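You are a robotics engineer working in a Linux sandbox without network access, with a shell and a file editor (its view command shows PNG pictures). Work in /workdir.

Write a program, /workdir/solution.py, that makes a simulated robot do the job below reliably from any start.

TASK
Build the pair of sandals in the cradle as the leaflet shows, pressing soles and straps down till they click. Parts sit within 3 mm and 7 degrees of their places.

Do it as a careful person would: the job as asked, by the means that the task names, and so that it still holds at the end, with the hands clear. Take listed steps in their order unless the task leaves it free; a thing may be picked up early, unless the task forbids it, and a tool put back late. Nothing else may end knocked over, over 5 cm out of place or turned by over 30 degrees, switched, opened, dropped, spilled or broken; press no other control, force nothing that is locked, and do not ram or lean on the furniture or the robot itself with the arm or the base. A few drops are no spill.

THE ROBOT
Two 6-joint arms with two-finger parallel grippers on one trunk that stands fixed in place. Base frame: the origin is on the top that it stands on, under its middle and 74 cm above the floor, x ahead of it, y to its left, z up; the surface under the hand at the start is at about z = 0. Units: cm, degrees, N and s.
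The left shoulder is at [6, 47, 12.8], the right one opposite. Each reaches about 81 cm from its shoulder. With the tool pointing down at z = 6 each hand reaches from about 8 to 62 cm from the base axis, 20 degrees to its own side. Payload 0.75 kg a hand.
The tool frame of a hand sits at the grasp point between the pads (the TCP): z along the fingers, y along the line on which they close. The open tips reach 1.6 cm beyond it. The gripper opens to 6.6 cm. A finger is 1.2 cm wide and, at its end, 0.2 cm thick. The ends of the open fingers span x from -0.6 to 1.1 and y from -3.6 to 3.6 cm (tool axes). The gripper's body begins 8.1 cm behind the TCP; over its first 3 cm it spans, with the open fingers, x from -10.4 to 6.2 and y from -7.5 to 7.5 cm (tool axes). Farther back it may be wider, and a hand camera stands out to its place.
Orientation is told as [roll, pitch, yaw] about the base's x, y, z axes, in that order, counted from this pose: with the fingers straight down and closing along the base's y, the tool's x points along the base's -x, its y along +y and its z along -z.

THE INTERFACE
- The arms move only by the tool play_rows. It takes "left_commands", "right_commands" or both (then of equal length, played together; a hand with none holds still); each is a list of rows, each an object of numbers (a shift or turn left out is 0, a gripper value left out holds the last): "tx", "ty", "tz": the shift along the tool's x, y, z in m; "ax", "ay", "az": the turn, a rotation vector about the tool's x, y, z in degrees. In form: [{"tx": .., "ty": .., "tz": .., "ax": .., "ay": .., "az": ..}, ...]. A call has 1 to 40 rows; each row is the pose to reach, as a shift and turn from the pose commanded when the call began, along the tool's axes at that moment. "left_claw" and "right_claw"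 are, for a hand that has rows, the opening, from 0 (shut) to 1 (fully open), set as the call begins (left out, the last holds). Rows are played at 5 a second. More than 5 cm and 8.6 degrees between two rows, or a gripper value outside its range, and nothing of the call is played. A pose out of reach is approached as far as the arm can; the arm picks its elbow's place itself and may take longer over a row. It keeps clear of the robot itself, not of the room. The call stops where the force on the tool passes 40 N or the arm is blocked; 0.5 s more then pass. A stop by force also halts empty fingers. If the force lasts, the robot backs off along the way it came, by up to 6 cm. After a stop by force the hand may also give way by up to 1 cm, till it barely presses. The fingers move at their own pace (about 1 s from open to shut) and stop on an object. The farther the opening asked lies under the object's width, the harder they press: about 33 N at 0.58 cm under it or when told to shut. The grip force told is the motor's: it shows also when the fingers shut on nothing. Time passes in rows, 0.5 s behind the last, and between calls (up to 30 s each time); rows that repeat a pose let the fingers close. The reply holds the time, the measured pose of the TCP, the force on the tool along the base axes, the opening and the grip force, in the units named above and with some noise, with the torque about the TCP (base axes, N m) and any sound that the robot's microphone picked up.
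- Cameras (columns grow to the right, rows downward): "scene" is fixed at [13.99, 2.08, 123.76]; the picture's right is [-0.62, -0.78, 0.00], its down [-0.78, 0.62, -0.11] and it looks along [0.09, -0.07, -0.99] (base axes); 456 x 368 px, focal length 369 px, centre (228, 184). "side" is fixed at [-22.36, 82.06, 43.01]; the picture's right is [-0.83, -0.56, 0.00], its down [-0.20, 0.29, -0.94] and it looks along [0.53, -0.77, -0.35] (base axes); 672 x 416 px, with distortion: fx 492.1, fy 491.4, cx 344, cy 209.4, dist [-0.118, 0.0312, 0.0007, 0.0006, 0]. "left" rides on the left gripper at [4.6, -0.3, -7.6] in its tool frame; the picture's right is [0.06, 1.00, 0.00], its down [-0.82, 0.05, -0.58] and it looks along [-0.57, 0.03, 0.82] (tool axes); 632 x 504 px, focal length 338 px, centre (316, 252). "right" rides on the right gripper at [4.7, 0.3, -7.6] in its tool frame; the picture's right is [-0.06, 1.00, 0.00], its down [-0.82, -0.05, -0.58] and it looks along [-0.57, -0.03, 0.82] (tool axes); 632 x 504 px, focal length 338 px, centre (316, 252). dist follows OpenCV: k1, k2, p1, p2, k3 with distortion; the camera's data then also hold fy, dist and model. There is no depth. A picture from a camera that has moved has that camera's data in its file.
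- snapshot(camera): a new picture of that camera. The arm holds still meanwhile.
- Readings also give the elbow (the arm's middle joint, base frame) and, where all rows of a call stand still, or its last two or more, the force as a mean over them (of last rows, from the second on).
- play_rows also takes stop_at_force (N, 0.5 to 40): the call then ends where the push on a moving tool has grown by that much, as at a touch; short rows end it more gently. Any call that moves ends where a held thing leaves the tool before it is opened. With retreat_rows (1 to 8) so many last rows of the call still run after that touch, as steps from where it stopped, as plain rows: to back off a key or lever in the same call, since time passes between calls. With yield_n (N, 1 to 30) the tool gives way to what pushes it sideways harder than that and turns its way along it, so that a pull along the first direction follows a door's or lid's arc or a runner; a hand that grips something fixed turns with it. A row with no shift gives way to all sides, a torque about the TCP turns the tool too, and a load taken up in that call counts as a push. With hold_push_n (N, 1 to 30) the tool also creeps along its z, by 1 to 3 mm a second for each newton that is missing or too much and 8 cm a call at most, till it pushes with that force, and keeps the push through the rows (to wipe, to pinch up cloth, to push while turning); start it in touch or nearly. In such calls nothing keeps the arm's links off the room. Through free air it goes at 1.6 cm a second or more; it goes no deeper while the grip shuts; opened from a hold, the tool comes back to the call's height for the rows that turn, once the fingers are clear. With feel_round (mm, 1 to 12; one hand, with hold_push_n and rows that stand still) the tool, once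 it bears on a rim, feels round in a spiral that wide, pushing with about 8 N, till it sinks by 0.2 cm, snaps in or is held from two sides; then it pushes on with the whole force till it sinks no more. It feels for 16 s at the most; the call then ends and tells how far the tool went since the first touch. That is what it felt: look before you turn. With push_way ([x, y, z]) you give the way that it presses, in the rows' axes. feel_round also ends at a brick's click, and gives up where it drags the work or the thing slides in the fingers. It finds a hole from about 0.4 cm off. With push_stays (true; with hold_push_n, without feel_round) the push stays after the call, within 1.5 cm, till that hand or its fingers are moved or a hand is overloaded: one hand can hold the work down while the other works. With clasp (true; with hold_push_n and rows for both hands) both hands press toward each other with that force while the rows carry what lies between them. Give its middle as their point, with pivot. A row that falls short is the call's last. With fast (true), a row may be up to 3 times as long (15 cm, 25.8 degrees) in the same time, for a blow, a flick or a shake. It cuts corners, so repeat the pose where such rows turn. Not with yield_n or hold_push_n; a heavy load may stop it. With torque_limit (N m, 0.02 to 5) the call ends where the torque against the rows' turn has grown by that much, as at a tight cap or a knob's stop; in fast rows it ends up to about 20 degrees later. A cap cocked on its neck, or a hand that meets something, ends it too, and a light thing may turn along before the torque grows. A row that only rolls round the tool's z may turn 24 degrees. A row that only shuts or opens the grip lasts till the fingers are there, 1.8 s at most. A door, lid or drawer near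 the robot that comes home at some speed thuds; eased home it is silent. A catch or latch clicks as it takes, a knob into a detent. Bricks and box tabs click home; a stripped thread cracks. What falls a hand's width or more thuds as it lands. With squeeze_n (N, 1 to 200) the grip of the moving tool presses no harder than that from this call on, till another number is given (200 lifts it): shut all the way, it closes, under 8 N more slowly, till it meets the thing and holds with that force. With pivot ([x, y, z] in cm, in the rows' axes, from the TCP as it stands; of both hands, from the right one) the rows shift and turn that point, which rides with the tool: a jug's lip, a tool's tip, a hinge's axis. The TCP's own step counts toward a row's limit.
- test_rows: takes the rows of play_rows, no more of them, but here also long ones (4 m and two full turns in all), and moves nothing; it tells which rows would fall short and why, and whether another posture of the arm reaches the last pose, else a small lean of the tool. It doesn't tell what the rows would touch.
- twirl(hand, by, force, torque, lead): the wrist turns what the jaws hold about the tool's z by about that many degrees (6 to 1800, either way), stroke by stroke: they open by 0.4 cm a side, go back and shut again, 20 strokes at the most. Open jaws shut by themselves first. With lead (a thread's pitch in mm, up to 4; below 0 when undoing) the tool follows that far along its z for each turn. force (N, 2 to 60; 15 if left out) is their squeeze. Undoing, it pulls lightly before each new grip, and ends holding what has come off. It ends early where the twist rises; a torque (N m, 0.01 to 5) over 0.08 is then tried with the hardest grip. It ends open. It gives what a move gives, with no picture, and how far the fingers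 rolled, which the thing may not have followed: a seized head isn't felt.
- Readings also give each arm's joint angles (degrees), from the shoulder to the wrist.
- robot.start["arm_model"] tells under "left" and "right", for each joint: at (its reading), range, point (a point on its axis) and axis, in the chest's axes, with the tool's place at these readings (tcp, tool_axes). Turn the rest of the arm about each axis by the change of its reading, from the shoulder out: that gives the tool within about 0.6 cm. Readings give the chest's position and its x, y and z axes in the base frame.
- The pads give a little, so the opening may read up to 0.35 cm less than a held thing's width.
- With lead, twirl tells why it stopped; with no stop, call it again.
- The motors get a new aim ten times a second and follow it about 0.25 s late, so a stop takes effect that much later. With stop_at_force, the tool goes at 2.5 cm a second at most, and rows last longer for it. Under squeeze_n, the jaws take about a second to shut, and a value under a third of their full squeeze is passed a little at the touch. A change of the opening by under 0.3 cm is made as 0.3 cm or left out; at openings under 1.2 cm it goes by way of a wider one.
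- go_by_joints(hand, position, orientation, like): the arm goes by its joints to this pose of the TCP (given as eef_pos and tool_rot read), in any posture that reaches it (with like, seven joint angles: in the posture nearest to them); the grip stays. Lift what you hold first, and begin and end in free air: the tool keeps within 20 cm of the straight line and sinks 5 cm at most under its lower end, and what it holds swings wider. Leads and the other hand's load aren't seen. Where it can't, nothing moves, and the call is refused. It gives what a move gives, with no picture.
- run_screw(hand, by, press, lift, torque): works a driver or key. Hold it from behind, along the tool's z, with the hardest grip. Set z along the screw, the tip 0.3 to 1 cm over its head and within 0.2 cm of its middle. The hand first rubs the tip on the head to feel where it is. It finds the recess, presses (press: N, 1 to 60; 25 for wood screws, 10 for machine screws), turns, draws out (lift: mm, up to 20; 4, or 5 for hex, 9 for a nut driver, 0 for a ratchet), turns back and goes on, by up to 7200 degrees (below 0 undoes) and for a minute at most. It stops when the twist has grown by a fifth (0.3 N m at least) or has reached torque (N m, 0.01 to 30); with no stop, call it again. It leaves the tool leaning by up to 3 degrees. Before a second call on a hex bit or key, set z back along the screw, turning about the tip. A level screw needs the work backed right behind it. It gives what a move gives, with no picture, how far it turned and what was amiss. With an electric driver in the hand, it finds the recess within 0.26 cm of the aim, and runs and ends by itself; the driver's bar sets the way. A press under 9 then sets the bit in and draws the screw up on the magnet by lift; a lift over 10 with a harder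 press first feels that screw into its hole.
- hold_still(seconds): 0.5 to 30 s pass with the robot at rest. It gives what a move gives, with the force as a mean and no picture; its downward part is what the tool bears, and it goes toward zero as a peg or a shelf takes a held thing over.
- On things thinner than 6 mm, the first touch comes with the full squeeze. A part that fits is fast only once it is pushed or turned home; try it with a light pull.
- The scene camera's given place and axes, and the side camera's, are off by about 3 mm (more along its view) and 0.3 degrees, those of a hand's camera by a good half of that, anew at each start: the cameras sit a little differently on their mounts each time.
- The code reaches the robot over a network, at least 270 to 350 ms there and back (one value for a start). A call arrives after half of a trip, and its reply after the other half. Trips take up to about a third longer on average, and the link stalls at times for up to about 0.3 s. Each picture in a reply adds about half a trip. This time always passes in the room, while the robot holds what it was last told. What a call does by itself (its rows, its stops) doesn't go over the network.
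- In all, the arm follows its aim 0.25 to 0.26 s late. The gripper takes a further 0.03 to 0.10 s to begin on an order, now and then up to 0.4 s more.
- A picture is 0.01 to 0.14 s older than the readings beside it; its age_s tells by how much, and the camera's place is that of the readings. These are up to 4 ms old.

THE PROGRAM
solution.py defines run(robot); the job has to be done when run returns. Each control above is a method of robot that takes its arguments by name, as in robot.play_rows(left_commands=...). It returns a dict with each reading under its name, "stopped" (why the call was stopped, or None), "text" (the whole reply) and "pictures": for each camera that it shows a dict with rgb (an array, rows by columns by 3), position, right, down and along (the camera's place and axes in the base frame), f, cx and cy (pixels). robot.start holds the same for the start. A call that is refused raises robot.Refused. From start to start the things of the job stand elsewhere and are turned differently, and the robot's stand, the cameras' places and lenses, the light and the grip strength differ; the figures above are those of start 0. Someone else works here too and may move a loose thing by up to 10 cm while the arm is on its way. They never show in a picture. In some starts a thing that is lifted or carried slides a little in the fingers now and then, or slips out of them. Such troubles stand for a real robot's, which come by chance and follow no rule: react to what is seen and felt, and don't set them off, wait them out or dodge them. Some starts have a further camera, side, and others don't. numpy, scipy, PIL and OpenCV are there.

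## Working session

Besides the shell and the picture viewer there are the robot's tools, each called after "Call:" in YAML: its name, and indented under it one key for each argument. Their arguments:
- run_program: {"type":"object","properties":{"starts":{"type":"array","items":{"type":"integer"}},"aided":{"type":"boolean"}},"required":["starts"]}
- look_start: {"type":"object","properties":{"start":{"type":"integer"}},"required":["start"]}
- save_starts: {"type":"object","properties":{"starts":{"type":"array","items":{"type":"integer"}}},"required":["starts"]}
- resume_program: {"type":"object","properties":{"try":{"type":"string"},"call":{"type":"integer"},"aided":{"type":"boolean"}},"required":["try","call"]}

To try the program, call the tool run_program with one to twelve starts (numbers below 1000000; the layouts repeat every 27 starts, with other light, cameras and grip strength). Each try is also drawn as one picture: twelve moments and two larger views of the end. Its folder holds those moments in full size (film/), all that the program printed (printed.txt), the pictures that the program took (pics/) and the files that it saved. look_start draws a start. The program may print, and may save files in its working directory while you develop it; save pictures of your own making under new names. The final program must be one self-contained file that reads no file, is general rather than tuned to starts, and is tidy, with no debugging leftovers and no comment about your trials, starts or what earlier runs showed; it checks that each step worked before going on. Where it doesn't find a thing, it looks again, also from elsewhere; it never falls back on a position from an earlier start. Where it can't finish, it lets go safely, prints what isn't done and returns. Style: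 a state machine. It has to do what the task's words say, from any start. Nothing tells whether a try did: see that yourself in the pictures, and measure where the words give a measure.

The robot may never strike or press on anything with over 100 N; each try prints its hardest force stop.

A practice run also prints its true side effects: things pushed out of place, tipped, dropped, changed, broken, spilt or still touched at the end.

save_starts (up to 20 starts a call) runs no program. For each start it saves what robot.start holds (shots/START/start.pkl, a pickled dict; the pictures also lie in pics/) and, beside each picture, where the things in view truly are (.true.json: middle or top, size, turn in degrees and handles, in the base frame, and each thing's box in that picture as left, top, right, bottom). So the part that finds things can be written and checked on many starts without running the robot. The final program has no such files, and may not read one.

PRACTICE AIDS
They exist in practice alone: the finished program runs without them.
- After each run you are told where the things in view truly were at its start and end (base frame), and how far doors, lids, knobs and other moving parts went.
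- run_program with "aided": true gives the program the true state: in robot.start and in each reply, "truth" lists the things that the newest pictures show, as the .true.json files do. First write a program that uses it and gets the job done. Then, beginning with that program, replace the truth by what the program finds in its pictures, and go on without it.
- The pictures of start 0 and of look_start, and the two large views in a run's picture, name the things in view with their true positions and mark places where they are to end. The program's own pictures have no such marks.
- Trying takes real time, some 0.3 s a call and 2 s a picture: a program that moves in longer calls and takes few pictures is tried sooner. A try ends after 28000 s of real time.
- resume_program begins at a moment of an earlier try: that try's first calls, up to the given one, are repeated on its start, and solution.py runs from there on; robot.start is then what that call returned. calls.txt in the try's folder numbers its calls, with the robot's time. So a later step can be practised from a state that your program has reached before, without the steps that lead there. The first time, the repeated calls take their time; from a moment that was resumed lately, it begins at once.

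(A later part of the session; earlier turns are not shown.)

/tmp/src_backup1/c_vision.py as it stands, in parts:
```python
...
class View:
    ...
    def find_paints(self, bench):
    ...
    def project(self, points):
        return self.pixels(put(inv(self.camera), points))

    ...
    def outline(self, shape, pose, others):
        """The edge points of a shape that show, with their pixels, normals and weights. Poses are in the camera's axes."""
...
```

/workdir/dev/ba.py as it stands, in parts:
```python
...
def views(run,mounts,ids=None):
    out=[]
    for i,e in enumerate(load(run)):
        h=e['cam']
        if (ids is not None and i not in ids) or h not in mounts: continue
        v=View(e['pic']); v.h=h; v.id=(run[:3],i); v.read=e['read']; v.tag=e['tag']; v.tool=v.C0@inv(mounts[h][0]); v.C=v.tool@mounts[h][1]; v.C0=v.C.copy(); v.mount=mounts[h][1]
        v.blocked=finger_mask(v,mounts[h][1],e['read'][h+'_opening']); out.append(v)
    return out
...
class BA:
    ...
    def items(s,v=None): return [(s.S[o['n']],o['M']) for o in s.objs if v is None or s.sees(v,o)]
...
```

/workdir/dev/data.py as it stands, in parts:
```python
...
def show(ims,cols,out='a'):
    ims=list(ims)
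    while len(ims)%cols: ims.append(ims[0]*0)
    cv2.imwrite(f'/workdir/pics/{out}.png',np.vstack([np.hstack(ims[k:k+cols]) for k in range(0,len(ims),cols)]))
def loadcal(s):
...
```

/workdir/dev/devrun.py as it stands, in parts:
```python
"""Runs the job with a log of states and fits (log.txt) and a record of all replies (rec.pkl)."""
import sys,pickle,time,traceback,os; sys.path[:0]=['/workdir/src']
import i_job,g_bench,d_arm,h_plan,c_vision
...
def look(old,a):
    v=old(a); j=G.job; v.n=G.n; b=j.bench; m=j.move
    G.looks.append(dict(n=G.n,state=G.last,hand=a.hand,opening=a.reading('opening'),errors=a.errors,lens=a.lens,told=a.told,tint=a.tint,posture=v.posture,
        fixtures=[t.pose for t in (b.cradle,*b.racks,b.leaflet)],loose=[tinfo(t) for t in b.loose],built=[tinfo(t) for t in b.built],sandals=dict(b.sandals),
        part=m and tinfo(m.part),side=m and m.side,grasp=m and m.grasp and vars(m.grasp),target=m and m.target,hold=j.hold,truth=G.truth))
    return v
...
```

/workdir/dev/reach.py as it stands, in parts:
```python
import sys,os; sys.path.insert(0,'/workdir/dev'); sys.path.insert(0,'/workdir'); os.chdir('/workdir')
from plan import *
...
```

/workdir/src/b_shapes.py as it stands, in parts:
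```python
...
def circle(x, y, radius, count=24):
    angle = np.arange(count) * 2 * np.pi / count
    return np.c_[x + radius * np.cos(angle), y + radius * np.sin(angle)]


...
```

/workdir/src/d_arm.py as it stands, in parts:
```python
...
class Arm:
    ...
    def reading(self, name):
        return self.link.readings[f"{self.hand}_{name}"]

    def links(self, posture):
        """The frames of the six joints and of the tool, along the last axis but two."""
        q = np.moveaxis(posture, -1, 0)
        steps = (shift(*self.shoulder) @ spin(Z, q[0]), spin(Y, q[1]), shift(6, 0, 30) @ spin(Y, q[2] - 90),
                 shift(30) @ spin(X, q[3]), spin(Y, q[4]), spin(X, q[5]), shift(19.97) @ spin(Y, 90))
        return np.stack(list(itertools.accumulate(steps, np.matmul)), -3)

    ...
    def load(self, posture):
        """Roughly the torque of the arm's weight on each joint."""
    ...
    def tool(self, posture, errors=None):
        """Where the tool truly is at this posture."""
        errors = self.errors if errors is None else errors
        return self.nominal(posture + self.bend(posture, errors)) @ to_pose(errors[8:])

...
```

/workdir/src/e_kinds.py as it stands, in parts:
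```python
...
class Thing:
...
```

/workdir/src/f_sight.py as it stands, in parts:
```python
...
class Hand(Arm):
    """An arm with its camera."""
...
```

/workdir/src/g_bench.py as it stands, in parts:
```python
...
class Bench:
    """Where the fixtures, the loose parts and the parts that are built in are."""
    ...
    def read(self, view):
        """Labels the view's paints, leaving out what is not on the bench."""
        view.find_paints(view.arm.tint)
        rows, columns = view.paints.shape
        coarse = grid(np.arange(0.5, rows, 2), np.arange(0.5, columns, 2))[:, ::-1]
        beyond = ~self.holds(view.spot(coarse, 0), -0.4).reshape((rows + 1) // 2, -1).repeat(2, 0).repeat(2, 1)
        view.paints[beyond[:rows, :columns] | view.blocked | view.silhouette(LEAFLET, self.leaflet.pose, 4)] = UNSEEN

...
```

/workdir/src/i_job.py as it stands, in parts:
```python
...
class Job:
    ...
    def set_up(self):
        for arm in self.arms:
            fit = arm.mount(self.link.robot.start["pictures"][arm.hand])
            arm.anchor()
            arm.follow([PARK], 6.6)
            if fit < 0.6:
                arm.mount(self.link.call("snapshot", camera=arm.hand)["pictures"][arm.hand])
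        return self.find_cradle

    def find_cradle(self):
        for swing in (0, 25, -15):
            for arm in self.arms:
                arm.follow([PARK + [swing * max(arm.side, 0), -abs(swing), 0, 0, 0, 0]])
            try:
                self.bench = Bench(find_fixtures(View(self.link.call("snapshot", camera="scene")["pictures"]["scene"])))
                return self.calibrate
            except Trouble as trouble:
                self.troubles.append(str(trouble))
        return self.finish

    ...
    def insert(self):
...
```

```bash
cd /workdir/runs/019_start1 && wc -l log.txt && head -150 log.txt | cut -c1-190
```

```text
622 log.txt
  set_up @0 0s
  find_cradle @4 4s
  calibrate @7 6s
    stock 39 views: 16 loose 0 built; outsole [28.8 -20.6 0.8] t1; outsole [28.7 14.6 0.7] t0; cork midsole [30.3 -30.8 1.0] t1; cork midsole [25.3 24.5 0.9] t0; heel cushion [50.0 35.1 1.0]
  approach @93 128s
MOVE outsole -1 at [29 -21 1] c2.0 right w5.0+1.6 b0 q [52 9 122 -1 47 55] > [59 26 92 -1 60 59] 
    confirm 95 True moved [-0.05 0.05 0.03] 0.4 [135 135] truth d=[-0.36 -0.12 0.04] yaw -2.0 tilt 0
  take @95 137s
    close_in 3 [-0.06 0.02 0.08] rot [-0.0 0.2 0.1]
    confirm 99 True moved [0.00 0.01 -0.01] 0.2 [270 268] truth d=[-0.36 -0.10 0.03] yaw -2.0 tilt 0
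    sink 100 1.79 went [0.09 0.03 -1.76] F [1.0, 1.5, 3.2] 
  weigh_up @102 145s
    held 103 [0.07 -0.04 -0.18 0.48 -0.15 0.11] [121 120] sq -0.050 op 4.02 truth d=[-0.30 -0.03 0.01] yaw -2.0 tilt 0
  aim @104 148s
    held 105 [-0.00 -0.00 -0.02 -0.04 0.16 0.00] [119 116] sq -0.049 op 4.0 truth d=[-0.32 -0.11 0.01] yaw 0.0 tilt 1
    register 105 [-0.01 0.07 -0.00 -0.16 -0.38 0.02 0.00 0.00 0.00 0.00 0.00 0.00] [99 82]
    close_in 15 [0.04 -0.04 -0.12] rot [-0.3 -0.4 -0.0]
    held 121 [-0.00 -0.00 0.01 -0.01 0.26 -0.01] [122 121] sq -0.048 op 4.0 truth d=[-0.37 -0.06 0.03] yaw 0.0 tilt 0
    register 121 [0.02 0.08 -0.02 -0.24 -0.47 0.02 0.00 0.00 0.00 0.00 0.00 0.00] [118  94]
  insert @121 167s
    sink 122 0.78 went [0.02 -0.00 -0.50] F [-0.3, 0.4, 6.8] proud 0.24
  inspect @125 171s
    register 126 [-0.03 0.07 -0.01 -0.31 -0.45 -0.05 0.00 0.00 0.00 0.00 0.00 0.00] [262 229]
  press @126 172s
DONE outsole -1 @ 126
  approach @126 172s
MOVE outsole 1 at [29 15 1] c2.0 left w5.0+1.6 b0 q [-58 17 111 3 52 -50] > [-63 36 75 4 69 -59] 
    confirm 129 True moved [-0.12 0.01 0.10] 0.4 [133 133] truth d=[-0.37 -0.19 0.00] yaw -5.0 tilt 0
  take @129 177s
    close_in 3 [0.02 0.10 -0.01] rot [0.0 -0.4 -0.5]
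    confirm 133 True moved [0.01 0.00 -0.04] 0.2 [266 265] truth d=[-0.36 -0.19 -0.03] yaw -5.0 tilt 0
    sink 134 1.68 went [0.04 0.02 -1.75] F [-0.5, -0.7, 2.1] 
  weigh_up @136 185s
    held 137 [-0.03 0.05 -0.11 -0.10 -0.19 0.52] [121 121] sq -0.045 op 4.0 truth d=[-0.34 -0.06 -0.16] yaw -6.0 tilt 0
  aim @138 188s
    held 139 [-0.01 -0.00 0.01 -0.34 0.04 0.04] [121 121] sq -0.043 op 3.99 truth d=[-0.37 -0.19 -0.09] yaw 0.0 tilt 1
    register 139 [-0.01 -0.07 -0.01 0.20 -0.38 0.03 0.00 0.00 0.00 -0.00 0.00 0.10] [145 120]
    close_in 3 [-0.02 -0.02 0.06] rot [-0.0 -0.1 -0.0]
    held 143 [0.01 0.00 -0.01 -0.04 0.06 -0.00] [121 120] sq -0.044 op 3.99 truth d=[-0.32 -0.18 0.04] yaw 0.0 tilt 1
    register 143 [-0.02 -0.09 0.00 0.32 -0.28 0.13 0.00 0.00 0.00 0.00 0.01 -0.01] [134 103]
  insert @143 193s
    sink 144 0.96 went [0.05 0.08 -0.87] F [1.0, -2.2, 6.4] proud 0.04
  inspect @147 198s
    register 148 [-0.02 -0.07 -0.02 0.35 -0.39 0.10 0.00 0.00 0.00 -0.00 -0.01 0.10] [308 260]
  press @148 199s
DONE outsole 1 @ 148
  approach @148 199s
MOVE cork midsole 1 at [25 24 1] c2.0 left w5.0+1.6 b0 q [-53 2 132 3 46 -53] > [-63 35 74 4 70 -59] 
    confirm 150 True moved [-0.05 -0.01 0.01] 0.3 [256 256] truth d=[-0.36 -0.14 -0.03] yaw 3.0 tilt 0
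  take @150 201s
    close_in 3 [-0.03 -0.01 -0.07] rot [0.1 0.2 -0.1]
    confirm 154 False moved [0.00 0.00 0.00] 0.0 [256  34] truth d=[-4.16 8.86 -0.03] yaw 1.0 tilt 0
  search @155 206s
    stock 2 views: 14 loose 2 built; cork midsole [30.3 -30.8 1.0] t1; heel cushion [50.0 35.1 1.0] t0; heel cushion [46.2 -52.3 1.1] t0; footbed [26.0 36.7 0.4] t0; footbed [24.2 -41.3 0.6]
  approach @160 211s
MOVE cork midsole 1 at [29 15 1] c2.0 left w5.0+1.6 b0 q [-57 17 110 4 53 -55] > [-63 35 74 4 70 -59] 
    confirm 162 True moved [-0.01 -0.00 0.08] 0.5 [255 255] truth d=[-0.33 -0.18 -0.03] yaw 1.0 tilt 0
  take @162 215s
    close_in 3 [-0.03 -0.02 0.06] rot [-0.0 -0.4 -0.3]
    confirm 166 True moved [-0.02 -0.00 -0.03] 0.4 [511 510] truth d=[-0.34 -0.18 -0.05] yaw 1.0 tilt 0
    sink 167 1.77 went [-0.01 0.11 -1.76] F [0.0, -1.3, 2.4] 
  weigh_up @169 223s
    held 170 [-0.13 0.01 -0.14 0.67 0.12 0.78] [241 241] sq 0.000 op 5.02 truth d=[-0.30 -0.20 -0.04] yaw 0.0 tilt 0
  aim @171 226s
    held 172 [0.00 0.00 -0.00 -0.10 0.03 0.01] [241 237] sq 0.000 op 5.02 truth d=[-0.29 -0.21 -0.09] yaw 0.0 tilt 0
    register 172 [0.01 -0.10 -0.02 0.25 -0.34 0.01 0.00 0.00 0.00 -0.00 0.01 0.07] [166 133]
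    close_in 6 [-0.01 -0.02 0.04] rot [-0.0 0.1 -0.0]
    held 179 [0.00 -0.00 -0.00 -0.02 -0.11 0.03] [241 241] sq 0.000 op 5.02 truth d=[-0.28 -0.30 0.07] yaw 0.0 tilt 0
    register 179 [-0.01 -0.10 -0.00 0.30 -0.28 0.14 0.00 0.00 0.00 0.00 0.01 0.01] [156 121]
  insert @179 235s
    sink 180 1.18 went [0.03 0.05 -0.98] F [-0.2, -1.5, 6.3] proud 0.16
  inspect @183 241s
    register 184 [-0.03 -0.07 -0.04 0.31 -0.40 0.08 0.00 -0.00 -0.00 -0.00 -0.01 0.06] [272 219]
  press @184 241s
    close_in 6 [0.07 0.00 0.06] rot [-0.0 -0.3 0.1]
    sink 192 0.76 went [0.04 0.03 -0.66] F [-0.1, -1.4, 2.8] 
    sink 193 0.60 went [0.05 -0.07 -0.12] F [0.9, -3.6, 11.4] 
    sink 194 0.60 went [0.00 -0.01 -0.00] F [-0.7, -1.1, 16.2] 
    sink 195 0.60 went [0.00 -0.01 0.00] F [-2.2, 2.5, 21.4] 
    heard 196 snap
    sink 196 0.60 went [-0.03 0.05 -0.10] F [-4.7, 5.9, 25.9] 
DONE cork midsole 1 @ 198
  approach @198 255s
MOVE cork midsole -1 at [30 -31 1] c2.2 right w5.0+1.6 b-14 q [31 6 127 8 58 -153] > [54 30 85 10 73 -129] 
    confirm 203 True moved [-0.06 0.01 -0.04] 0.8 [182 182] truth d=[-0.46 -0.05 0.07] yaw 0.0 tilt 0
  take @203 262s
    close_in 3 [0.07 0.01 -0.03] rot [-0.1 -0.2 0.1]
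    confirm 207 True moved [0.01 -0.00 0.01] 0.4 [362 362] truth d=[-0.45 -0.06 0.08] yaw 0.0 tilt 0
    sink 208 1.67 went [0.02 -0.01 -1.64] F [0.8, 1.2, 2.2] 
  weigh_up @210 269s
    held 211 [0.13 0.01 -0.08 -0.61 -0.07 -0.80] [170 168] sq -0.000 op 5.01 truth d=[-0.32 -0.03 0.10] yaw 1.0 tilt 0
  aim @212 273s
    held 213 [-0.00 -0.00 -0.00 -0.08 0.00 0.00] [170 169] sq -0.000 op 5.01 truth d=[-0.33 -0.07 -0.02] yaw 1.0 tilt 0
    register 213 [0.02 0.02 -0.03 0.05 -0.03 0.07 0.02 0.06 -0.02 0.00 0.00 0.00] [164 141]
    close_in 3 [-0.02 0.02 -0.16] rot [-0.1 0.0 -0.1]
    held 217 [0.00 -0.00 -0.00 -0.04 -0.01 0.02] [171 170] sq -0.000 op 5.01 truth d=[-0.21 -0.03 -0.03] yaw 0.0 tilt 0
    register 217 [0.03 0.05 0.01 -0.06 -0.03 -0.09 0.00 0.01 0.01 0.00 0.00 0.00] [78 77]
  insert @217 279s
    sink 218 0.96 went [0.08 0.03 -0.73] F [0.9, 0.9, 1.4] proud 0.18
  inspect @221 285s
    register 222 [-0.03 0.01 -0.03 -0.08 -0.07 -0.14 0.00 0.02 0.08 0.00 0.00 0.00] [193 170]
  press @222 285s
    close_in 3 [-0.10 -0.03 -0.18] rot [-0.2 0.1 0.1]
    sink 229 0.52 went [0.09 0.08 -0.36] F [0.9, 2.1, 2.3] 
    sink 230 0.60 went [0.05 0.05 -0.20] F [0.9, 3.6, 10.7] 
    sink 231 0.60 went [0.02 0.01 -0.01] F [-1.3, -0.4, 17.1] 
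    sink 232 0.60 went [0.01 0.00 -0.02] F [-3.5, -3.7, 23.1] 
    heard 233 snap
    sink 233 0.60 went [-0.03 -0.05 -0.08] F [-5.0, -5.6, 31.0] 
DONE cork midsole -1 @ 235
  approach @235 300s
MOVE heel cushion -1 at [46 -52 1] c2.0 right w2.3+1.8 b-0 q [-6 19 104 -1 56 -84] > [64 21 95 -1 62 -20] 
    confirm 238 False moved [0.00 0.00 0.00] 0.0 [24 16] truth d=[-0.49 -0.18 0.31] yaw -86.0 tilt 0
  search @238 305s
    stock 2 views: 12 loose 4 built; heel cushion [50.0 35.1 1.0] t0; footbed [26.0 36.7 0.4] t0; footbed [24.2 -41.3 0.6] t2; toe strap [29.2 50.4 0.9] t90; toe strap [23.4 -52.6 0.7] t89; 
  approach @243 310s
MOVE heel cushion -1 at [46 -52 1] c2.0 right w2.3+1.8 b0 q [-6 19 105 -1 55 -113] > [64 21 95 -1 62 -44] 
    confirm 246 True moved [-0.11 0.08 -0.02] 0.2 [24 18] truth d=[-0.48 -0.15 0.01] yaw -86.0 tilt 0
  take @246 314s
    close_in 3 [-0.01 -0.04 0.07] rot [0.1 0.0 0.3]
    confirm 250 True moved [-0.02 0.00 -0.01] 0.7 [56 44] truth d=[-0.49 -0.15 -0.00] yaw -86.0 tilt 0
    sink 251 1.77 went [0.08 0.03 -1.77] F [1.6, -0.7, 3.5] 
  weigh_up @253 321s
    held 254 [-0.03 0.00 -0.35 -0.03 3.27 0.00] [17 15] sq 0.000 op 2.16 truth d=[-0.48 -0.06 0.20] yaw -86.0 tilt 0
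  aim @255 326s
    held 256 [0.01 -0.01 0.15 0.31 -3.27 -0.01] [18 18] sq 0.000 op 2.16 truth d=[-0.22 0.06 -0.14] yaw -85.0 tilt 3
    register 256 [-0.00 -0.01 -0.03 -0.29 -0.28 0.07 0.04 -0.01 0.04 -0.02 -0.00 -0.12] [495 454]
    close_in 3 [-0.01 0.03 -0.03] rot [0.1 -0.1 -0.1]
    held 260 [0.03 -0.00 -0.06 0.07 -0.51 -0.00] [20 11] sq 0.000 op 2.16 truth d=[-0.28 -0.04 -0.10] yaw -85.0 tilt 0
    register 260 [-0.03 0.01 -0.03 -0.28 -0.41 0.09 0.01 -0.00 0.02 0.00 -0.03 0.01] [462 415]
  insert @260 332s
    sink 261 1.29 went [0.11 0.00 -1.17] F [0.8, 2.3, 5.8] proud 0.08
  inspect @264 337s
    register 265 [-0.03 0.04 -0.01 -0.31 -0.34 0.12 -0.00 -0.02 0.09 0.03 -0.00 -0.03] [589 551]
  press @265 338s
DONE heel cushion -1 @ 265
  approach @265 338s
MOVE heel cushion 1 at [50 35 1] c3.3 left w2.3+1.8 b-0 q [-16 28 89 4 63 -8] > [-67 32 78 3 70 -52] 
    confirm 269 False moved [0.00 0.00 0.00] 0.0 [24 14] truth d=[-0.36 -0.22 0.24] yaw -11.0 tilt 0
  search @269 343s
    stock 2 views: 11 loose 5 built; footbed [26.0 36.7 0.4] t0; footbed [24.2 -41.3 0.6] t2; toe strap [29.2 50.4 0.9] t90; toe strap [23.4 -52.6 0.7] t89; middle strap [45.2 4.8 0.8] t90; 
  approach @274 367s
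MOVE heel cushion 1 at [50 35 1] c18.9 left w1.6+0.8 b90 q [-9 31 88 -15 67 115] > [-49 24 99 6 63 23] ASIDE [34 18 1]
    confirm 276 False moved [0.00 0.00 0.00] 0.0 [30 10] truth d=[-0.41 -0.17 0.35] yaw -11.0 tilt 0
  search @276 377s
    stock 2 views: 11 loose 5 built; footbed [26.0 36.7 0.4] t0; footbed [24.2 -41.3 0.6] t2; toe strap [29.2 50.4 0.9] t90; toe strap [23.4 -52.6 0.7] t89; middle strap [45.2 4.8 0.8] t90; 
  approach @281 400s
MOVE heel cushion 1 at [50 35 1] c18.9 left w1.6+0.8 b90 q [-24 29 92 24 61 -100] > [-49 24 99 6 63 23] ASIDE [34 18 1]
    confirm 283 False moved [0.00 0.00 0.00] 0.0 [32 11] truth d=[-0.29 -0.23 0.21] yaw -11.0 tilt 0
  search @283 409s
```

```bash
cd /workdir/runs/019_start1 && grep -n "^DONE\|TROUBLE" log.txt; awk '/^DONE heel cushion 1/{f=1} f' log.txt | grep -v "stock\|register" | head -125 | cut -c1-150
```

```text
25:DONE outsole -1 @ 126
46:DONE outsole 1 @ 148
82:DONE cork midsole 1 @ 198
110:DONE cork midsole -1 @ 235
136:DONE heel cushion -1 @ 265
445:DONE heel cushion 1 @ 771
482:DONE footbed 1 @ 826
527:DONE footbed -1 @ 896
556:TROUBLE 935 aim the toe strap isn't in the fingers
585:TROUBLE 983 aim the toe strap isn't in the fingers
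603:TROUBLE 1024 press the toe strap doesn't click
621:TROUBLE 1066 press the toe strap doesn't click
DONE heel cushion 1 @ 771
  approach @771 1635s
MOVE footbed 1 at [26 37 0] c2.0 left w4.9+1.7 b0 q [-30 -11 147 3 44 -23] > [-63 35 73 4 72 -59] 
    confirm 773 True moved [-0.03 -0.02 -0.08] 0.2 [256 235] truth d=[-0.33 -0.16 -0.08] yaw -4.0 tilt 0
  take @773 1637s
    close_in 3 [-0.03 0.02 -0.08] rot [0.2 -0.1 -0.3]
    confirm 777 True moved [0.00 -0.01 -0.02] 0.2 [514 488] truth d=[-0.32 -0.17 -0.10] yaw -4.0 tilt 0
    sink 778 1.65 went [0.10 -0.02 -1.65] F [0.4, -1.7, 2.8] 
  weigh_up @780 1644s
    held 781 [0.00 0.02 -0.02 -0.07 -0.51 -0.04] [236 219] sq -0.047 op 4.51 truth d=[-0.39 -0.14 -0.10] yaw -4.0 tilt 0
  aim @782 1648s
    held 783 [0.00 -0.00 0.00 0.06 0.01 0.01] [236 215] sq -0.047 op 4.51 truth d=[-0.33 -0.20 -0.09] yaw -1.0 tilt 0
    close_in 3 [-0.01 0.03 -0.08] rot [0.2 0.3 -0.1]
    held 787 [-0.02 -0.02 -0.00 0.20 0.09 0.11] [237 204] sq 0.001 op 4.97 truth d=[-0.38 -0.07 0.08] yaw 0.0 tilt 0
  insert @787 1654s
    sink 788 1.05 went [0.10 -0.15 -0.48] F [0.0, -1.0, 5.9] proud 0.54
  weigh_up @789 1657s
    held 790 [-0.01 0.00 -0.01 -0.05 1.02 -0.00] [235 220] sq -0.000 op 4.97 truth d=[-0.28 -0.26 -0.11] yaw 0.0 tilt 1
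  aim @791 1659s
    held 792 [0.00 0.00 -0.01 0.01 0.18 0.00] [235 211] sq -0.001 op 4.97 truth d=[-0.31 -0.23 -0.05] yaw -1.0 tilt 0
    close_in 15 [-0.01 0.09 0.07] rot [0.1 0.1 0.1]
    held 808 [0.01 -0.00 -0.02 0.01 0.36 0.02] [235 200] sq -0.003 op 4.97 truth d=[-0.28 -0.20 -0.03] yaw 0.0 tilt 0
  insert @808 1676s
    sink 809 1.24 went [0.09 -0.07 -1.04] F [0.1, -0.7, 5.1] proud 0.16
  inspect @812 1682s
  press @813 1682s
    close_in 6 [0.08 0.05 -0.01] rot [0.2 -0.3 -0.1]
    sink 821 0.69 went [0.03 -0.02 -0.69] F [2.3, -3.4, 3.6] 
    sink 822 0.60 went [0.02 -0.03 -0.03] F [0.3, -2.2, 13.0] 
    sink 823 0.60 went [0.01 -0.01 -0.01] F [-0.4, 0.0, 16.5] 
    heard 824 snap
    sink 824 0.60 went [-0.04 0.05 -0.10] F [-3.5, 4.4, 20.9] 
DONE footbed 1 @ 826
  approach @826 1696s
MOVE ankle strap -1 at [25 -40 2] c2.4 right w0.3+1.8 b90 q [40 -6 142 -14 57 -34] > [46 11 119 -1 49 71] ASIDE [28 -24 1]
    confirm 830 True moved [-0.06 0.02 -0.03] 0.8 [153 138] truth d=[-0.49 -0.02 0.24] yaw 77.0 tilt 105
  take @830 1701s
    close_in 3 [0.03 0.04 0.00] rot [0.2 0.2 -0.0]
    confirm 834 True moved [-0.00 -0.01 -0.03] 0.3 [274 250] truth d=[-0.49 -0.02 0.21] yaw 77.0 tilt 105
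    sink 835 1.70 went [0.02 -0.01 -1.66] F [0.6, 0.6, 3.4] 
  weigh_up @837 1709s
    held 838 [-0.01 0.05 -0.22 0.76 -0.46 -1.74] [78 59] sq -0.000 op 0.38 truth d=[-0.37 -0.06 0.08] yaw 78.0 tilt 104
    to ankle strap -1 at [25 -39 5] c0.1 right w0.3+1.8 b90 q [40 -11 140 -13 64 -36] > [46 10 120 -0 48 72] ASIDE [28 -24 1]
  set_down @840 1715s
    held 841 [0.01 0.02 -0.07 -0.39 -0.57 -0.22] [78 67] sq -0.000 op 0.38 truth d=[-0.44 -0.03 0.07] yaw -33.0 tilt 91
    close_in 3 [-0.04 0.04 -0.01] rot [0.1 -0.1 -0.1]
    sink 845 0.99 went [-0.05 -0.06 -0.80] F [-0.6, -0.9, 7.9] 
  approach @848 1724s
MOVE footbed -1 at [24 -41 1] c2.2 right w4.9+1.7 b-14 q [12 -9 146 7 54 19] > [53 30 82 10 75 51] 
    confirm 850 True moved [-0.04 0.02 -0.17] 0.5 [266 254] truth d=[-0.46 -0.01 0.02] yaw -12.0 tilt 0
  take @850 1726s
    close_in 3 [0.01 -0.00 0.02] rot [-0.1 0.1 0.2]
    confirm 854 True moved [0.02 0.02 0.01] 0.4 [540 492] truth d=[-0.44 0.01 0.03] yaw -12.0 tilt 0
    sink 855 1.76 went [-0.05 0.07 -1.78] F [1.3, 0.7, 6.8] 
  weigh_up @857 1735s
    held 858 [-0.17 -0.05 -0.17 0.55 -0.70 -2.77] [254 238] sq -0.043 op 4.5 truth d=[-0.48 -0.02 0.06] yaw -9.0 tilt 0
  aim @859 1739s
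    held 860 [0.00 -0.00 -0.01 0.06 0.08 -0.02] [253 227] sq -0.042 op 4.5 truth d=[-0.31 -0.08 -0.05] yaw 0.0 tilt 0
    close_in 15 [-0.06 -0.03 -0.01] rot [-0.1 0.1 0.1]
    held 876 [-0.20 0.04 -0.01 0.25 2.89 1.59] [253 207] sq -0.002 op 4.88 truth d=[-0.34 -0.04 -0.05] yaw -1.0 tilt 3
    close_in 3 [0.01 0.02 0.08] rot [0.4 0.1 -0.1]
    held 880 [-0.02 -0.00 0.03 -0.14 -0.19 0.02] [257 224] sq 0.001 op 4.88 truth d=[-0.26 -0.04 -0.01] yaw 1.0 tilt 1
  insert @880 1762s
    sink 881 1.18 went [-0.01 -0.01 -0.92] F [1.2, 2.0, 10.4] proud 0.22
  inspect @884 1767s
  press @885 1768s
    close_in 3 [-0.01 -0.04 -0.02] rot [-0.4 0.0 0.3]
    sink 890 0.68 went [0.05 0.01 -0.66] F [0.9, 1.4, 3.6] 
    sink 891 0.60 went [0.03 0.02 -0.05] F [-0.2, 0.7, 12.8] 
    sink 892 0.60 went [0.01 0.02 -0.01] F [-2.2, -2.0, 19.4] 
    sink 893 0.60 went [0.01 0.02 -0.01] F [-5.3, -4.7, 25.6] 
    heard 894 snap
    sink 894 0.60 went [-0.04 -0.01 -0.09] F [-6.3, -6.1, 31.8] 
DONE footbed -1 @ 896
  approach @896 1781s
MOVE toe strap -1 at [23 -53 1] c4.2 right w5.5+1.1 b90 q [-19 -13 149 1 44 1] > [34 -9 145 -1 43 -85] ASIDE [25 -36 1]
    confirm 899 True moved [0.03 0.19 0.16] 3.5 [134 107] truth d=[-0.45 -0.04 0.01] yaw 8.0 tilt 90
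  take @899 1785s
    close_in 3 [-0.02 -0.06 -0.00] rot [0.1 0.1 0.1]
    confirm 903 True moved [-0.02 0.03 0.12] 1.9 [295 243] truth d=[-0.46 -0.01 0.13] yaw 8.0 tilt 90
    sink 904 1.78 went [0.03 0.09 -1.80] F [1.3, -1.7, 3.4] 
  weigh_up @906 1791s
    held 907 [-0.07 -0.00 -0.26 0.18 2.00 -0.04] [126 104] sq 0.000 op 5.43 truth d=[-0.53 -0.02 0.11] yaw -65.0 tilt 90
    to toe strap -1 at [23 -52 4] c2.0 right w5.5+1.1 b88 q [-17 -21 149 -1 50 4] > [32 -9 145 1 42 -89] ASIDE [25 -36 1]
  set_down @909 1798s
    held 910 [-0.00 -0.00 -0.02 0.20 -0.77 0.04] [128 117] sq 0.000 op 5.43 truth d=[-0.33 0.00 0.12] yaw -44.0 tilt 91
    close_in 3 [-0.05 0.12 0.05] rot [0.1 0.0 -0.1]
    sink 914 1.05 went [0.11 -0.06 -0.90] F [-2.2, 0.2, 9.7] 
  approach @917 1806s
MOVE toe strap -1 at [25 -36 1] c2.0 right w5.5+1.1 b48 q [-4 9 139 36 63 31] > [68 24 104 -64 49 110] 
    confirm 920 True moved [-0.06 0.02 0.13] 0.2 [157 134] truth d=[-0.36 -0.08 0.11] yaw 149.0 tilt 90
  take @920 1810s
    close_in 3 [-0.08 0.03 0.01] rot [0.0 0.3 -0.1]
    confirm 924 True moved [0.03 -0.01 0.05] 0.5 [297 248] truth d=[-0.33 -0.08 0.15] yaw 149.0 tilt 90
    sink 925 1.69 went [0.03 -0.02 -1.68] F [0.3, -0.2, 4.7] 
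  weigh_up @927 1816s
    held 928 [0.06 -0.00 -0.13 0.21 -0.79 -0.38] [135 124] sq 0.000 op 5.36 truth d=[-0.36 0.00 0.12] yaw 54.0 tilt 90
  aim @930 1822s
    held 931 [-0.01 -0.00 0.01 -0.01 0.13 -0.01] [134 129] sq 0.000 op 5.36 truth d=[-0.36 -0.07 -0.03] yaw -179.0 tilt 1
    close_in 3 [0.00 -0.03 0.01] rot [0.0 -0.1 0.1]
    held 935 NONE [134 126] 5.36
TROUBLE 935 aim the toe strap isn't in the fingers
  recover @935 1826s
  search @939 1829s
  approach @949 1840s
MOVE toe strap 1 at [29 50 1] c4.1 left w5.5+1.1 b90 q [9 -5 139 3 45 -25] > [-52 18 108 4 54 51] ASIDE [31 18 1]
    confirm 951 True moved [-0.00 -0.06 -0.02] 1.0 [141  98] truth d=[-0.33 -0.22 0.12] yaw 64.0 tilt 90
  take @951 1842s
    close_in 3 [0.05 0.01 0.04] rot [0.1 -0.1 -0.1]
    confirm 955 True moved [-0.02 -0.02 -0.02] 0.2 [284 225] truth d=[-0.35 -0.24 0.10] yaw 64.0 tilt 90
    sink 956 1.75 went [-0.02 0.01 -1.85] F [2.2, 0.7, 3.0] 
  weigh_up @958 1849s
    held 959 [0.11 0.00 -0.24 -0.01 -0.55 0.44] [125 115] sq 0.000 op 5.41 truth d=[-0.33 -0.30 0.02] yaw -17.0 tilt 90
    to toe strap 1 at [29 50 4] c2.0 left w5.5+1.1 b91 q [9 -8 137 3 52 -25] > [-52 19 108 4 54 50] ASIDE [31 18 1]
  set_down @961 1854s
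    held 962 [-0.00 0.00 0.01 0.18 -0.45 -0.00] [124 113] sq -0.000 op 5.41 truth d=[-0.13 -0.17 -0.06] yaw 73.0 tilt 91
    close_in 3 [-0.03 -0.00 0.12] rot [-0.0 0.1 -0.3]
    sink 966 1.12 went [0.01 0.11 -1.07] F [0.0, -1.2, 6.6] 
  approach @969 1861s
MOVE toe strap 1 at [31 18 1] c2.0 left w5.5+1.1 b48 q [-28 15 129 -63 44 -52] > [-72 33 87 61 56 -100] 
    confirm 972 True moved [-0.13 0.01 0.01] 0.7 [157 124] truth d=[-0.33 -0.19 -0.02] yaw -72.0 tilt 90
  take @972 1865s
    close_in 3 [-0.03 -0.04 0.04] rot [-0.1 -0.1 -0.0]
    confirm 976 True moved [0.01 0.02 0.02] 0.2 [296 232] truth d=[-0.32 -0.17 0.01] yaw -72.0 tilt 90
    sink 977 1.74 went [0.12 0.03 -1.78] F [0.8, -0.6, 4.9] 
```

```bash
cd /workdir/runs/019_start1 && sed -n '578,622p' log.txt | grep -v "stock\|register" | cut -c1-150; cat > /workdir/dev/rec.py <<'E'
import sys,pickle,glob,json; sys.path[:0]=['/workdir/src','/workdir/dev']
from i_job import *
from PIL import Image
np.set_printoptions(precision=2,suppress=True,linewidth=220)
class Rec:
    def __init__(s,run):
        s.dir=glob.glob(f'/workdir/runs/{run}*')[0]; d=pickle.load(open(s.dir+'/rec.pkl','rb')); s.rec={e['n']:e for e in d['rec']}; s.looks={e['n']:e for e in d['looks']}
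        s.off=len(open(s.dir+'/calls.txt').read().split('\n'))*0
        fs=sorted(glob.glob(s.dir+'/pics/*.png'),key=lambda f:int(f.split('/')[-1].split('_')[0])); ns=[n for n,e in s.rec.items() if e['c']=='snapshot']
        fs=[f for f in fs if int(f.split('/')[-1].split('_')[0])>0][-len(ns):] if False else fs
        s.files={int(f.split('/')[-1].split('_')[0]):f for f in fs}; s.off=max(s.files)-max(ns) if max(s.files)-max(ns)>1 and len(fs)-len(ns)<9 else 1
    def pic(s,n):
        cam=s.rec[n]['k']['camera']; return dict(s.rec[n]['r']['pictures'][cam],rgb=np.array(Image.open(s.files[n+s.off]).convert('RGB')))
    def at(s,n):
        """view, arm, bench, part, look record"""
        L=s.looks[n]
        class Lk: readings={L['hand']+'_opening':L['opening']}; call=lambda *a,**k:{'pictures':{L['hand']:s.pic(n)}}
        a=Hand(Lk(),L['hand']); a.errors,a.lens,a.told,a.tint=L['errors'],L['lens'],L['told'],L['tint']; v=a.look()
        th=lambda t:Thing(KINDS[t[0]].shapes[t[1]],t[2],KINDS[t[0]],t[1])
        B=Bench([Thing(sh,p) for sh,p in zip((CRADLE,RACKS[1],RACKS[-1],LEAFLET),L['fixtures'])]); B.loose=[th(t) for t in L['loose']]; B.built=[th(t) for t in L['built']]; B.sandals=dict(L['sandals'])
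        part=None
        if L['part']: part=next((t for t in B.loose if np.allclose(t.pose,L['part'][2])),None) or th(L['part'])
        return v,a,B,part,L
PAL=np.array([(255,255,255),(100,180,230),(40,70,130),(255,160,0),(0,255,255),(0,110,255),(0,0,255),(90,50,20),(90,90,90),(0,0,0)],'u1')
def overlay(v,bodies,scale=1,labels=False,crop=None,raw=None):
    im=np.ascontiguousarray((v.image if raw is None else raw)[...,::-1].clip(0,255).astype('u1'))
    if labels: im=PAL[np.where(v.blocked,9,v.paints)]
    im=cv2.resize(im,None,fx=scale,fy=scale,interpolation=cv2.INTER_CUBIC if scale>1 else cv2.INTER_AREA); sc=[(s,inv(v.camera)@p) for s,p in bodies]
    for s,p in sc:
        for q in v.outline(s,p,sc)[1]: cv2.circle(im,tuple(np.rint((q+.5)*scale-.5).astype(int).tolist()),1 if scale>=1 else 0,(0,255,0),-1)
    if crop is not None:
        c=((v.project(crop[0])+.5)*scale).astype(int); h=crop[1]; im=cv2.copyMakeBorder(im,h,h,h,h,0); c=c.clip(0,np.array(im.shape[1::-1])-2*h); im=im[c[1]:c[1]+2*h,c[0]:c[0]+2*h]
    return np.ascontiguousarray(im[::-1,::-1])
def show(ims,cols,out='a'):
    ims=list(ims)
    while len(ims)%cols: ims.append(ims[0]*0)
    cv2.imwrite(f'/workdir/pics/{out}.png',np.vstack([np.hstack(ims[k:k+cols]) for k in range(0,len(ims),cols)]))
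def tag(im,t): cv2.putText(im,str(t),(4,16),0,.55,(0,255,255),2); return im
E
cd /workdir && cat > /tmp/d.py <<'E'
import sys; sys.path.insert(0,'/workdir/dev')
from rec import *
R=Rec('019'); ims=[]
for n in (238,246,250,269,254,260):
    v,a,B,part,L=R.at(n); v.find_paints(a.tint); P=part.pose if L['hold'] is None else a.tool(v.posture)@L['hold']
    ims+=[tag(overlay(v,[(part.shape,P)],2,l,(put(P,part.shape.middle),140)),n) for l in (0,1)]
show(ims,4)
E
python3 /tmp/d.py
```

```text
    close_in 3 [-0.03 -0.04 0.04] rot [-0.1 -0.1 -0.0]
    confirm 976 True moved [0.01 0.02 0.02] 0.2 [296 232] truth d=[-0.32 -0.17 0.01] yaw -72.0 tilt 90
    sink 977 1.74 went [0.12 0.03 -1.78] F [0.8, -0.6, 4.9] 
  weigh_up @979 1871s
    held 980 [-0.01 0.01 0.11 -0.38 6.97 -0.01] [124  91] sq -0.000 op 5.36 truth d=[-0.38 -0.38 -0.14] yaw -33.0 tilt 90
  aim @982 1876s
    held 983 NONE [142 132] 5.36
TROUBLE 983 aim the toe strap isn't in the fingers
  recover @983 1877s
  search @987 1880s
  press @997 1892s
    close_in 3 [0.00 -0.08 0.04] rot [-0.0 -0.3 -0.1]
    sink 1004 0.74 went [0.00 0.06 -0.67] F [0.7, -1.4, 2.7] 
    sink 1005 0.60 went [0.18 -0.11 -0.12] F [3.2, -6.3, 11.2] 
    sink 1006 0.60 went [0.13 0.03 -0.01] F [2.5, -3.6, 13.8] 
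    sink 1007 0.60 went [0.09 -0.03 -0.03] F [1.1, -1.1, 17.4] 
    sink 1008 0.60 went [0.06 0.00 -0.01] F [0.5, 0.1, 22.2] 
    sink 1009 0.60 went [0.02 0.02 -0.01] F [-1.6, 2.0, 27.1] 
    sink 1010 0.60 went [0.02 0.02 -0.03] F [-2.1, 4.2, 32.6] 
    close_in 6 [0.03 0.10 -0.13] rot [0.0 -0.0 0.2]
    sink 1020 0.57 went [-0.00 0.03 -0.45] F [-0.4, -0.8, 3.2] 
    sink 1021 1.50 went [0.41 -0.13 -0.18] F [1.8, -2.2, 15.3] 
    STOPPED 1022 stopped in row 5 (left hand): the force on the tool passed its limit at 48 N (the readings are from after the stop); the commanded po
    sink 1022 3.50 went [0.02 0.03 0.06] F [-2.7, 2.7, 1.0] 
TROUBLE 1024 press the toe strap doesn't click
  recover @1024 1922s
  search @1028 1925s
  press @1039 1937s
    close_in 6 [0.02 -0.02 0.11] rot [-0.2 0.2 0.2]
    sink 1049 0.81 went [0.01 0.00 -0.82] F [-0.4, -1.2, 3.9] 
    sink 1050 0.60 went [0.17 -0.11 0.01] F [2.4, -4.7, 12.3] 
    sink 1051 0.60 went [0.16 0.01 -0.05] F [2.3, -3.3, 15.1] 
    sink 1052 0.60 went [0.06 -0.00 -0.02] F [-0.1, 0.8, 17.3] 
    sink 1053 0.60 went [0.06 0.01 -0.02] F [0.3, 0.2, 22.5] 
    sink 1054 0.60 went [0.02 0.02 -0.02] F [-3.3, 5.5, 25.9] 
    sink 1055 0.60 went [0.00 0.00 -0.02] F [-2.2, 3.6, 34.3] 
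    close_in 3 [-0.00 0.10 -0.16] rot [0.0 -0.2 0.2]
    sink 1062 0.54 went [0.02 -0.02 -0.38] F [0.8, -2.4, 2.8] 
    sink 1063 1.50 went [0.35 -0.09 -0.22] F [3.0, -3.5, 14.9] 
    STOPPED 1064 stopped in row 5 (left hand): the force on the tool passed its limit at 47 N (the readings are from after the stop); the commanded po
    sink 1064 3.50 went [0.04 0.05 0.06] F [-3.2, 4.0, 1.2] 
TROUBLE 1066 press the toe strap doesn't click
  recover @1066 1965sTraceback (most recent call last):
  File "/tmp/d.py", line 5, in <module>
    v,a,B,part,L=R.at(n); v.find_paints(a.tint); P=part.pose if L['hold'] is None else a.tool(v.posture)@L['hold']
                 ~~~~^^^
  File "/workdir/dev/rec.py", line 18, in at
    a=Hand(Lk(),L['hand']); a.errors,a.lens,a.told,a.tint=L['errors'],L['lens'],L['told'],L['tint']; v=a.look()
                                                                                                       ~~~~~~^^
  File "/workdir/src/f_sight.py", line 67, in look
    view = View(self.link.call("snapshot", camera=self.hand)["pictures"][self.hand])
                ~~~~~~~~~~~~~~^^^^^^^^^^^^^^^^^^^^^^^^^^^^^^
  File "/workdir/dev/rec.py", line 17, in <lambda>
    class Lk: readings={L['hand']+'_opening':L['opening']}; call=lambda *a,**k:{'pictures':{L['hand']:s.pic(n)}}
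                                                                                                      ~~~~~^^^
  File "/workdir/dev/rec.py", line 13, in pic
    cam=s.rec[n]['k']['camera']; return dict(s.rec[n]['r']['pictures'][cam],rgb=np.array(Image.open(s.files[n+s.off]).convert('RGB')))
                                                                                                    ~~~~~~~^^^^^^^^^
KeyError: 306
```

View /workdir/pics/a.png

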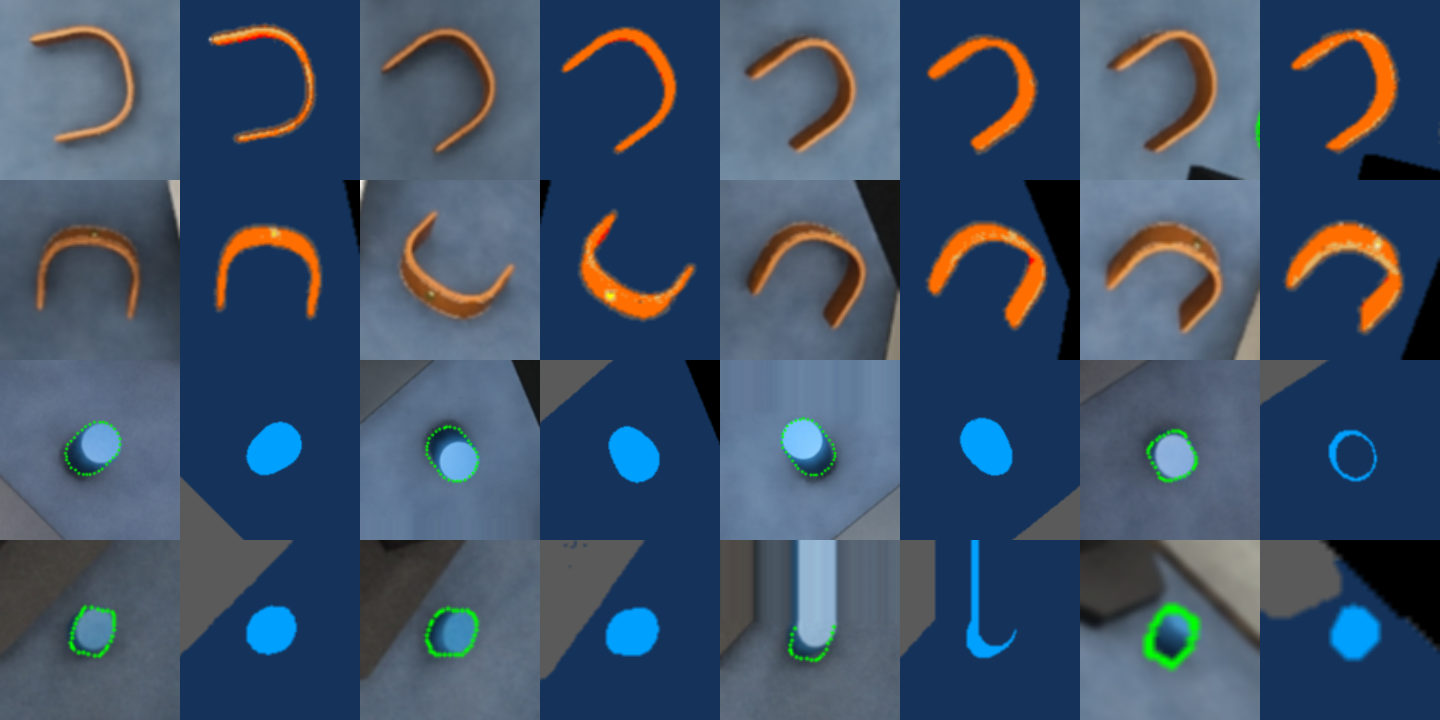

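```bash
cd /workdir && ls runs/019_start1/pics | grep png | sort -n | awk 'NR<10 || NR>200' | tr '\n' ' ' | cut -c1-900; ls runs/019_start1/pics | grep -c png;  grep -c snapshot runs/019_start1/calls.txt; grep snapshot runs/019_start1/calls.txt | sed -n '1,5p;100p;$p'; ls runs/019_start1/pics | grep png | sort -n | sed -n '104p;$p'; grep -o "STOPPED.*" runs/019_start1/log.txt | head -1
```

```text
000_left.png 000_right.png 000_scene.png 000_side.png 009_scene.png 011_left.png 014_left.png 016_left.png 019_left.png 680_left.png 696_left.png 699_left.png 701_left.png 708_left.png 711_left.png 713_left.png 714_left.png 717_left.png 718_left.png 720_left.png 729_left.png 732_left.png 734_left.png 736_left.png 739_left.png 741_left.png 744_left.png 747_left.png 749_left.png 752_left.png 755_left.png 757_left.png 759_left.png 762_left.png 764_left.png 768_left.png 772_left.png 774_left.png 777_left.png 781_left.png 785_left.png 787_left.png 803_left.png 819_left.png 829_left.png 835_left.png 837_left.png 841_left.png 845_left.png 847_left.png 851_left.png 854_left.png 856_left.png 872_left.png 877_left.png 894_right.png 899_right.png 903_right.png 906_right.png 915_right.png 919_right.png 923_right.png 925_right.png 941_right.png 945_right.png 950_right.png 965_right.png 969_right.png 
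286
282
7 11.4 s snapshot
9 15.5 s snapshot
11 19.1 s snapshot
13 22.5 s snapshot
15 27.1 s snapshot
324 741.8 s snapshot
1039 2424.8 s snapshot
371_left.png
1107_right.png
STOPPED 1022 stopped in row 5 (left hand): the force on the tool passed its limit at 48 N (the readings are from after the stop); the commanded pose is now the measured one
```

```bash
cd /workdir && python3 - <<'E'
s=open('dev/rec.py').read()
a=s.index("        s.off=len("); b=s.index("    def pic(")
s=s[:a]+'''        fs=sorted((f for f in glob.glob(s.dir+'/pics/*.png') if '/000_' not in f),key=lambda f:int(f.split('/')[-1].split('_')[0])); ns=[n for n,e in s.rec.items() if e['c']=='snapshot']
        s.files=dict(zip(ns,fs))
'''+s[b:].replace('s.files[n+s.off]','s.files[n]')
open('dev/rec.py','w').write(s)
E
python3 /tmp/d.py
```

```text
(no output)
```

View /workdir/pics/a.png

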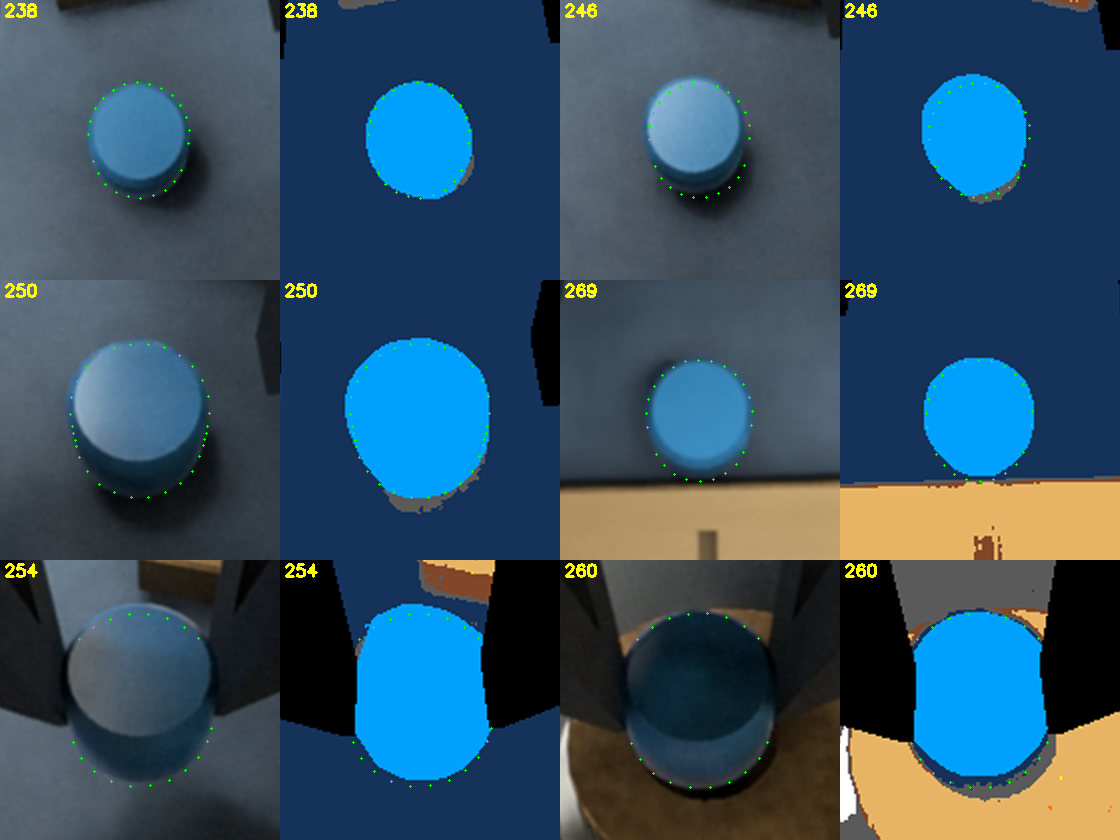

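```bash
cd /workdir && cat > dev/stiff.py <<'E'
import sys; sys.path.insert(0,'/workdir/dev')
from rec import *
def series(run,hand):
    R=Rec(run); ns=sorted(R.rec); out=[]
    class Lk: readings=None
    a=Hand(Lk,hand)
    for n,m in zip(ns,ns[1:]):
        e=R.rec[n]
        if e['c']!='play_rows' or hand+'_commands' not in e['k'] or e['r']['stopped']: continue
        Lk.readings=e['r']; q=a.posture; cmd=R.rec[m]['before'][hand]; fr=a.links(q); at=fr[:6,:3,3]; ax=np.stack([fr[j,:3,k] for j,k in enumerate((Z,Y,Y,X,Y,X))])
        F,T=np.array(a.reading('contact_force')),np.array(a.reading('wrist_torque')); tau=(np.cross(ax,fr[6,:3,3]-at)@F)/100+ax@T
        out.append((n,q,cmd,tau,F,a.load(q)))
    return [np.array(x) for x in zip(*out)]
if __name__=='__main__':
  for hand in('left','right'):
    n,q,cmd,tau,F,load=series(sys.argv[1],hand)
    for j in range(6):
        A=np.c_[-tau[:,j],load[:,j]*(j>0),np.ones(len(n))]; y=(cmd-q)[:,j]; w=np.linalg.lstsq(A,y,rcond=None)[0]; print(hand,j,np.round(w*100)/100,w[0].round(3),'res',(y-A@w).std().round(3),'tau range',tau[:,j].min().round(1),tau[:,j].max().round(1))
E
python3 dev/stiff.py 019
```

```text
left 0 [0.29 0.   0.08] 0.29 res 0.207 tau range -1.8 2.6
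left 1 [ 0.2   0.03 -0.62] 0.2 res 0.418 tau range -18.2 2.7
left 2 [0.22 0.14 0.36] 0.223 res 0.272 tau range -9.2 3.5
left 3 [ 0.24  0.6  -0.06] 0.238 res 0.175 tau range -0.7 0.6
left 4 [ 0.08  0.58 -0.01] 0.083 res 0.327 tau range -2.4 2.8
left 5 [ 3.49 -1.15 -0.1 ] 3.485 res 0.225 tau range -0.1 0.1
right 0 [ 0.24  0.   -0.06] 0.242 res 0.25 tau range -2.0 2.7
right 1 [ 0.21  0.07 -0.13] 0.212 res 0.391 tau range -13.6 2.4
right 2 [0.25 0.13 0.33] 0.249 res 0.241 tau range -5.7 3.2
right 3 [0.24 0.69 0.07] 0.238 res 0.206 tau range -1.2 0.7
right 4 [ 0.11  0.64 -0.23] 0.108 res 0.338 tau range -2.8 2.9
right 5 [ 3.27 -0.01  0.04] 3.268 res 0.244 tau range -0.2 0.2
```

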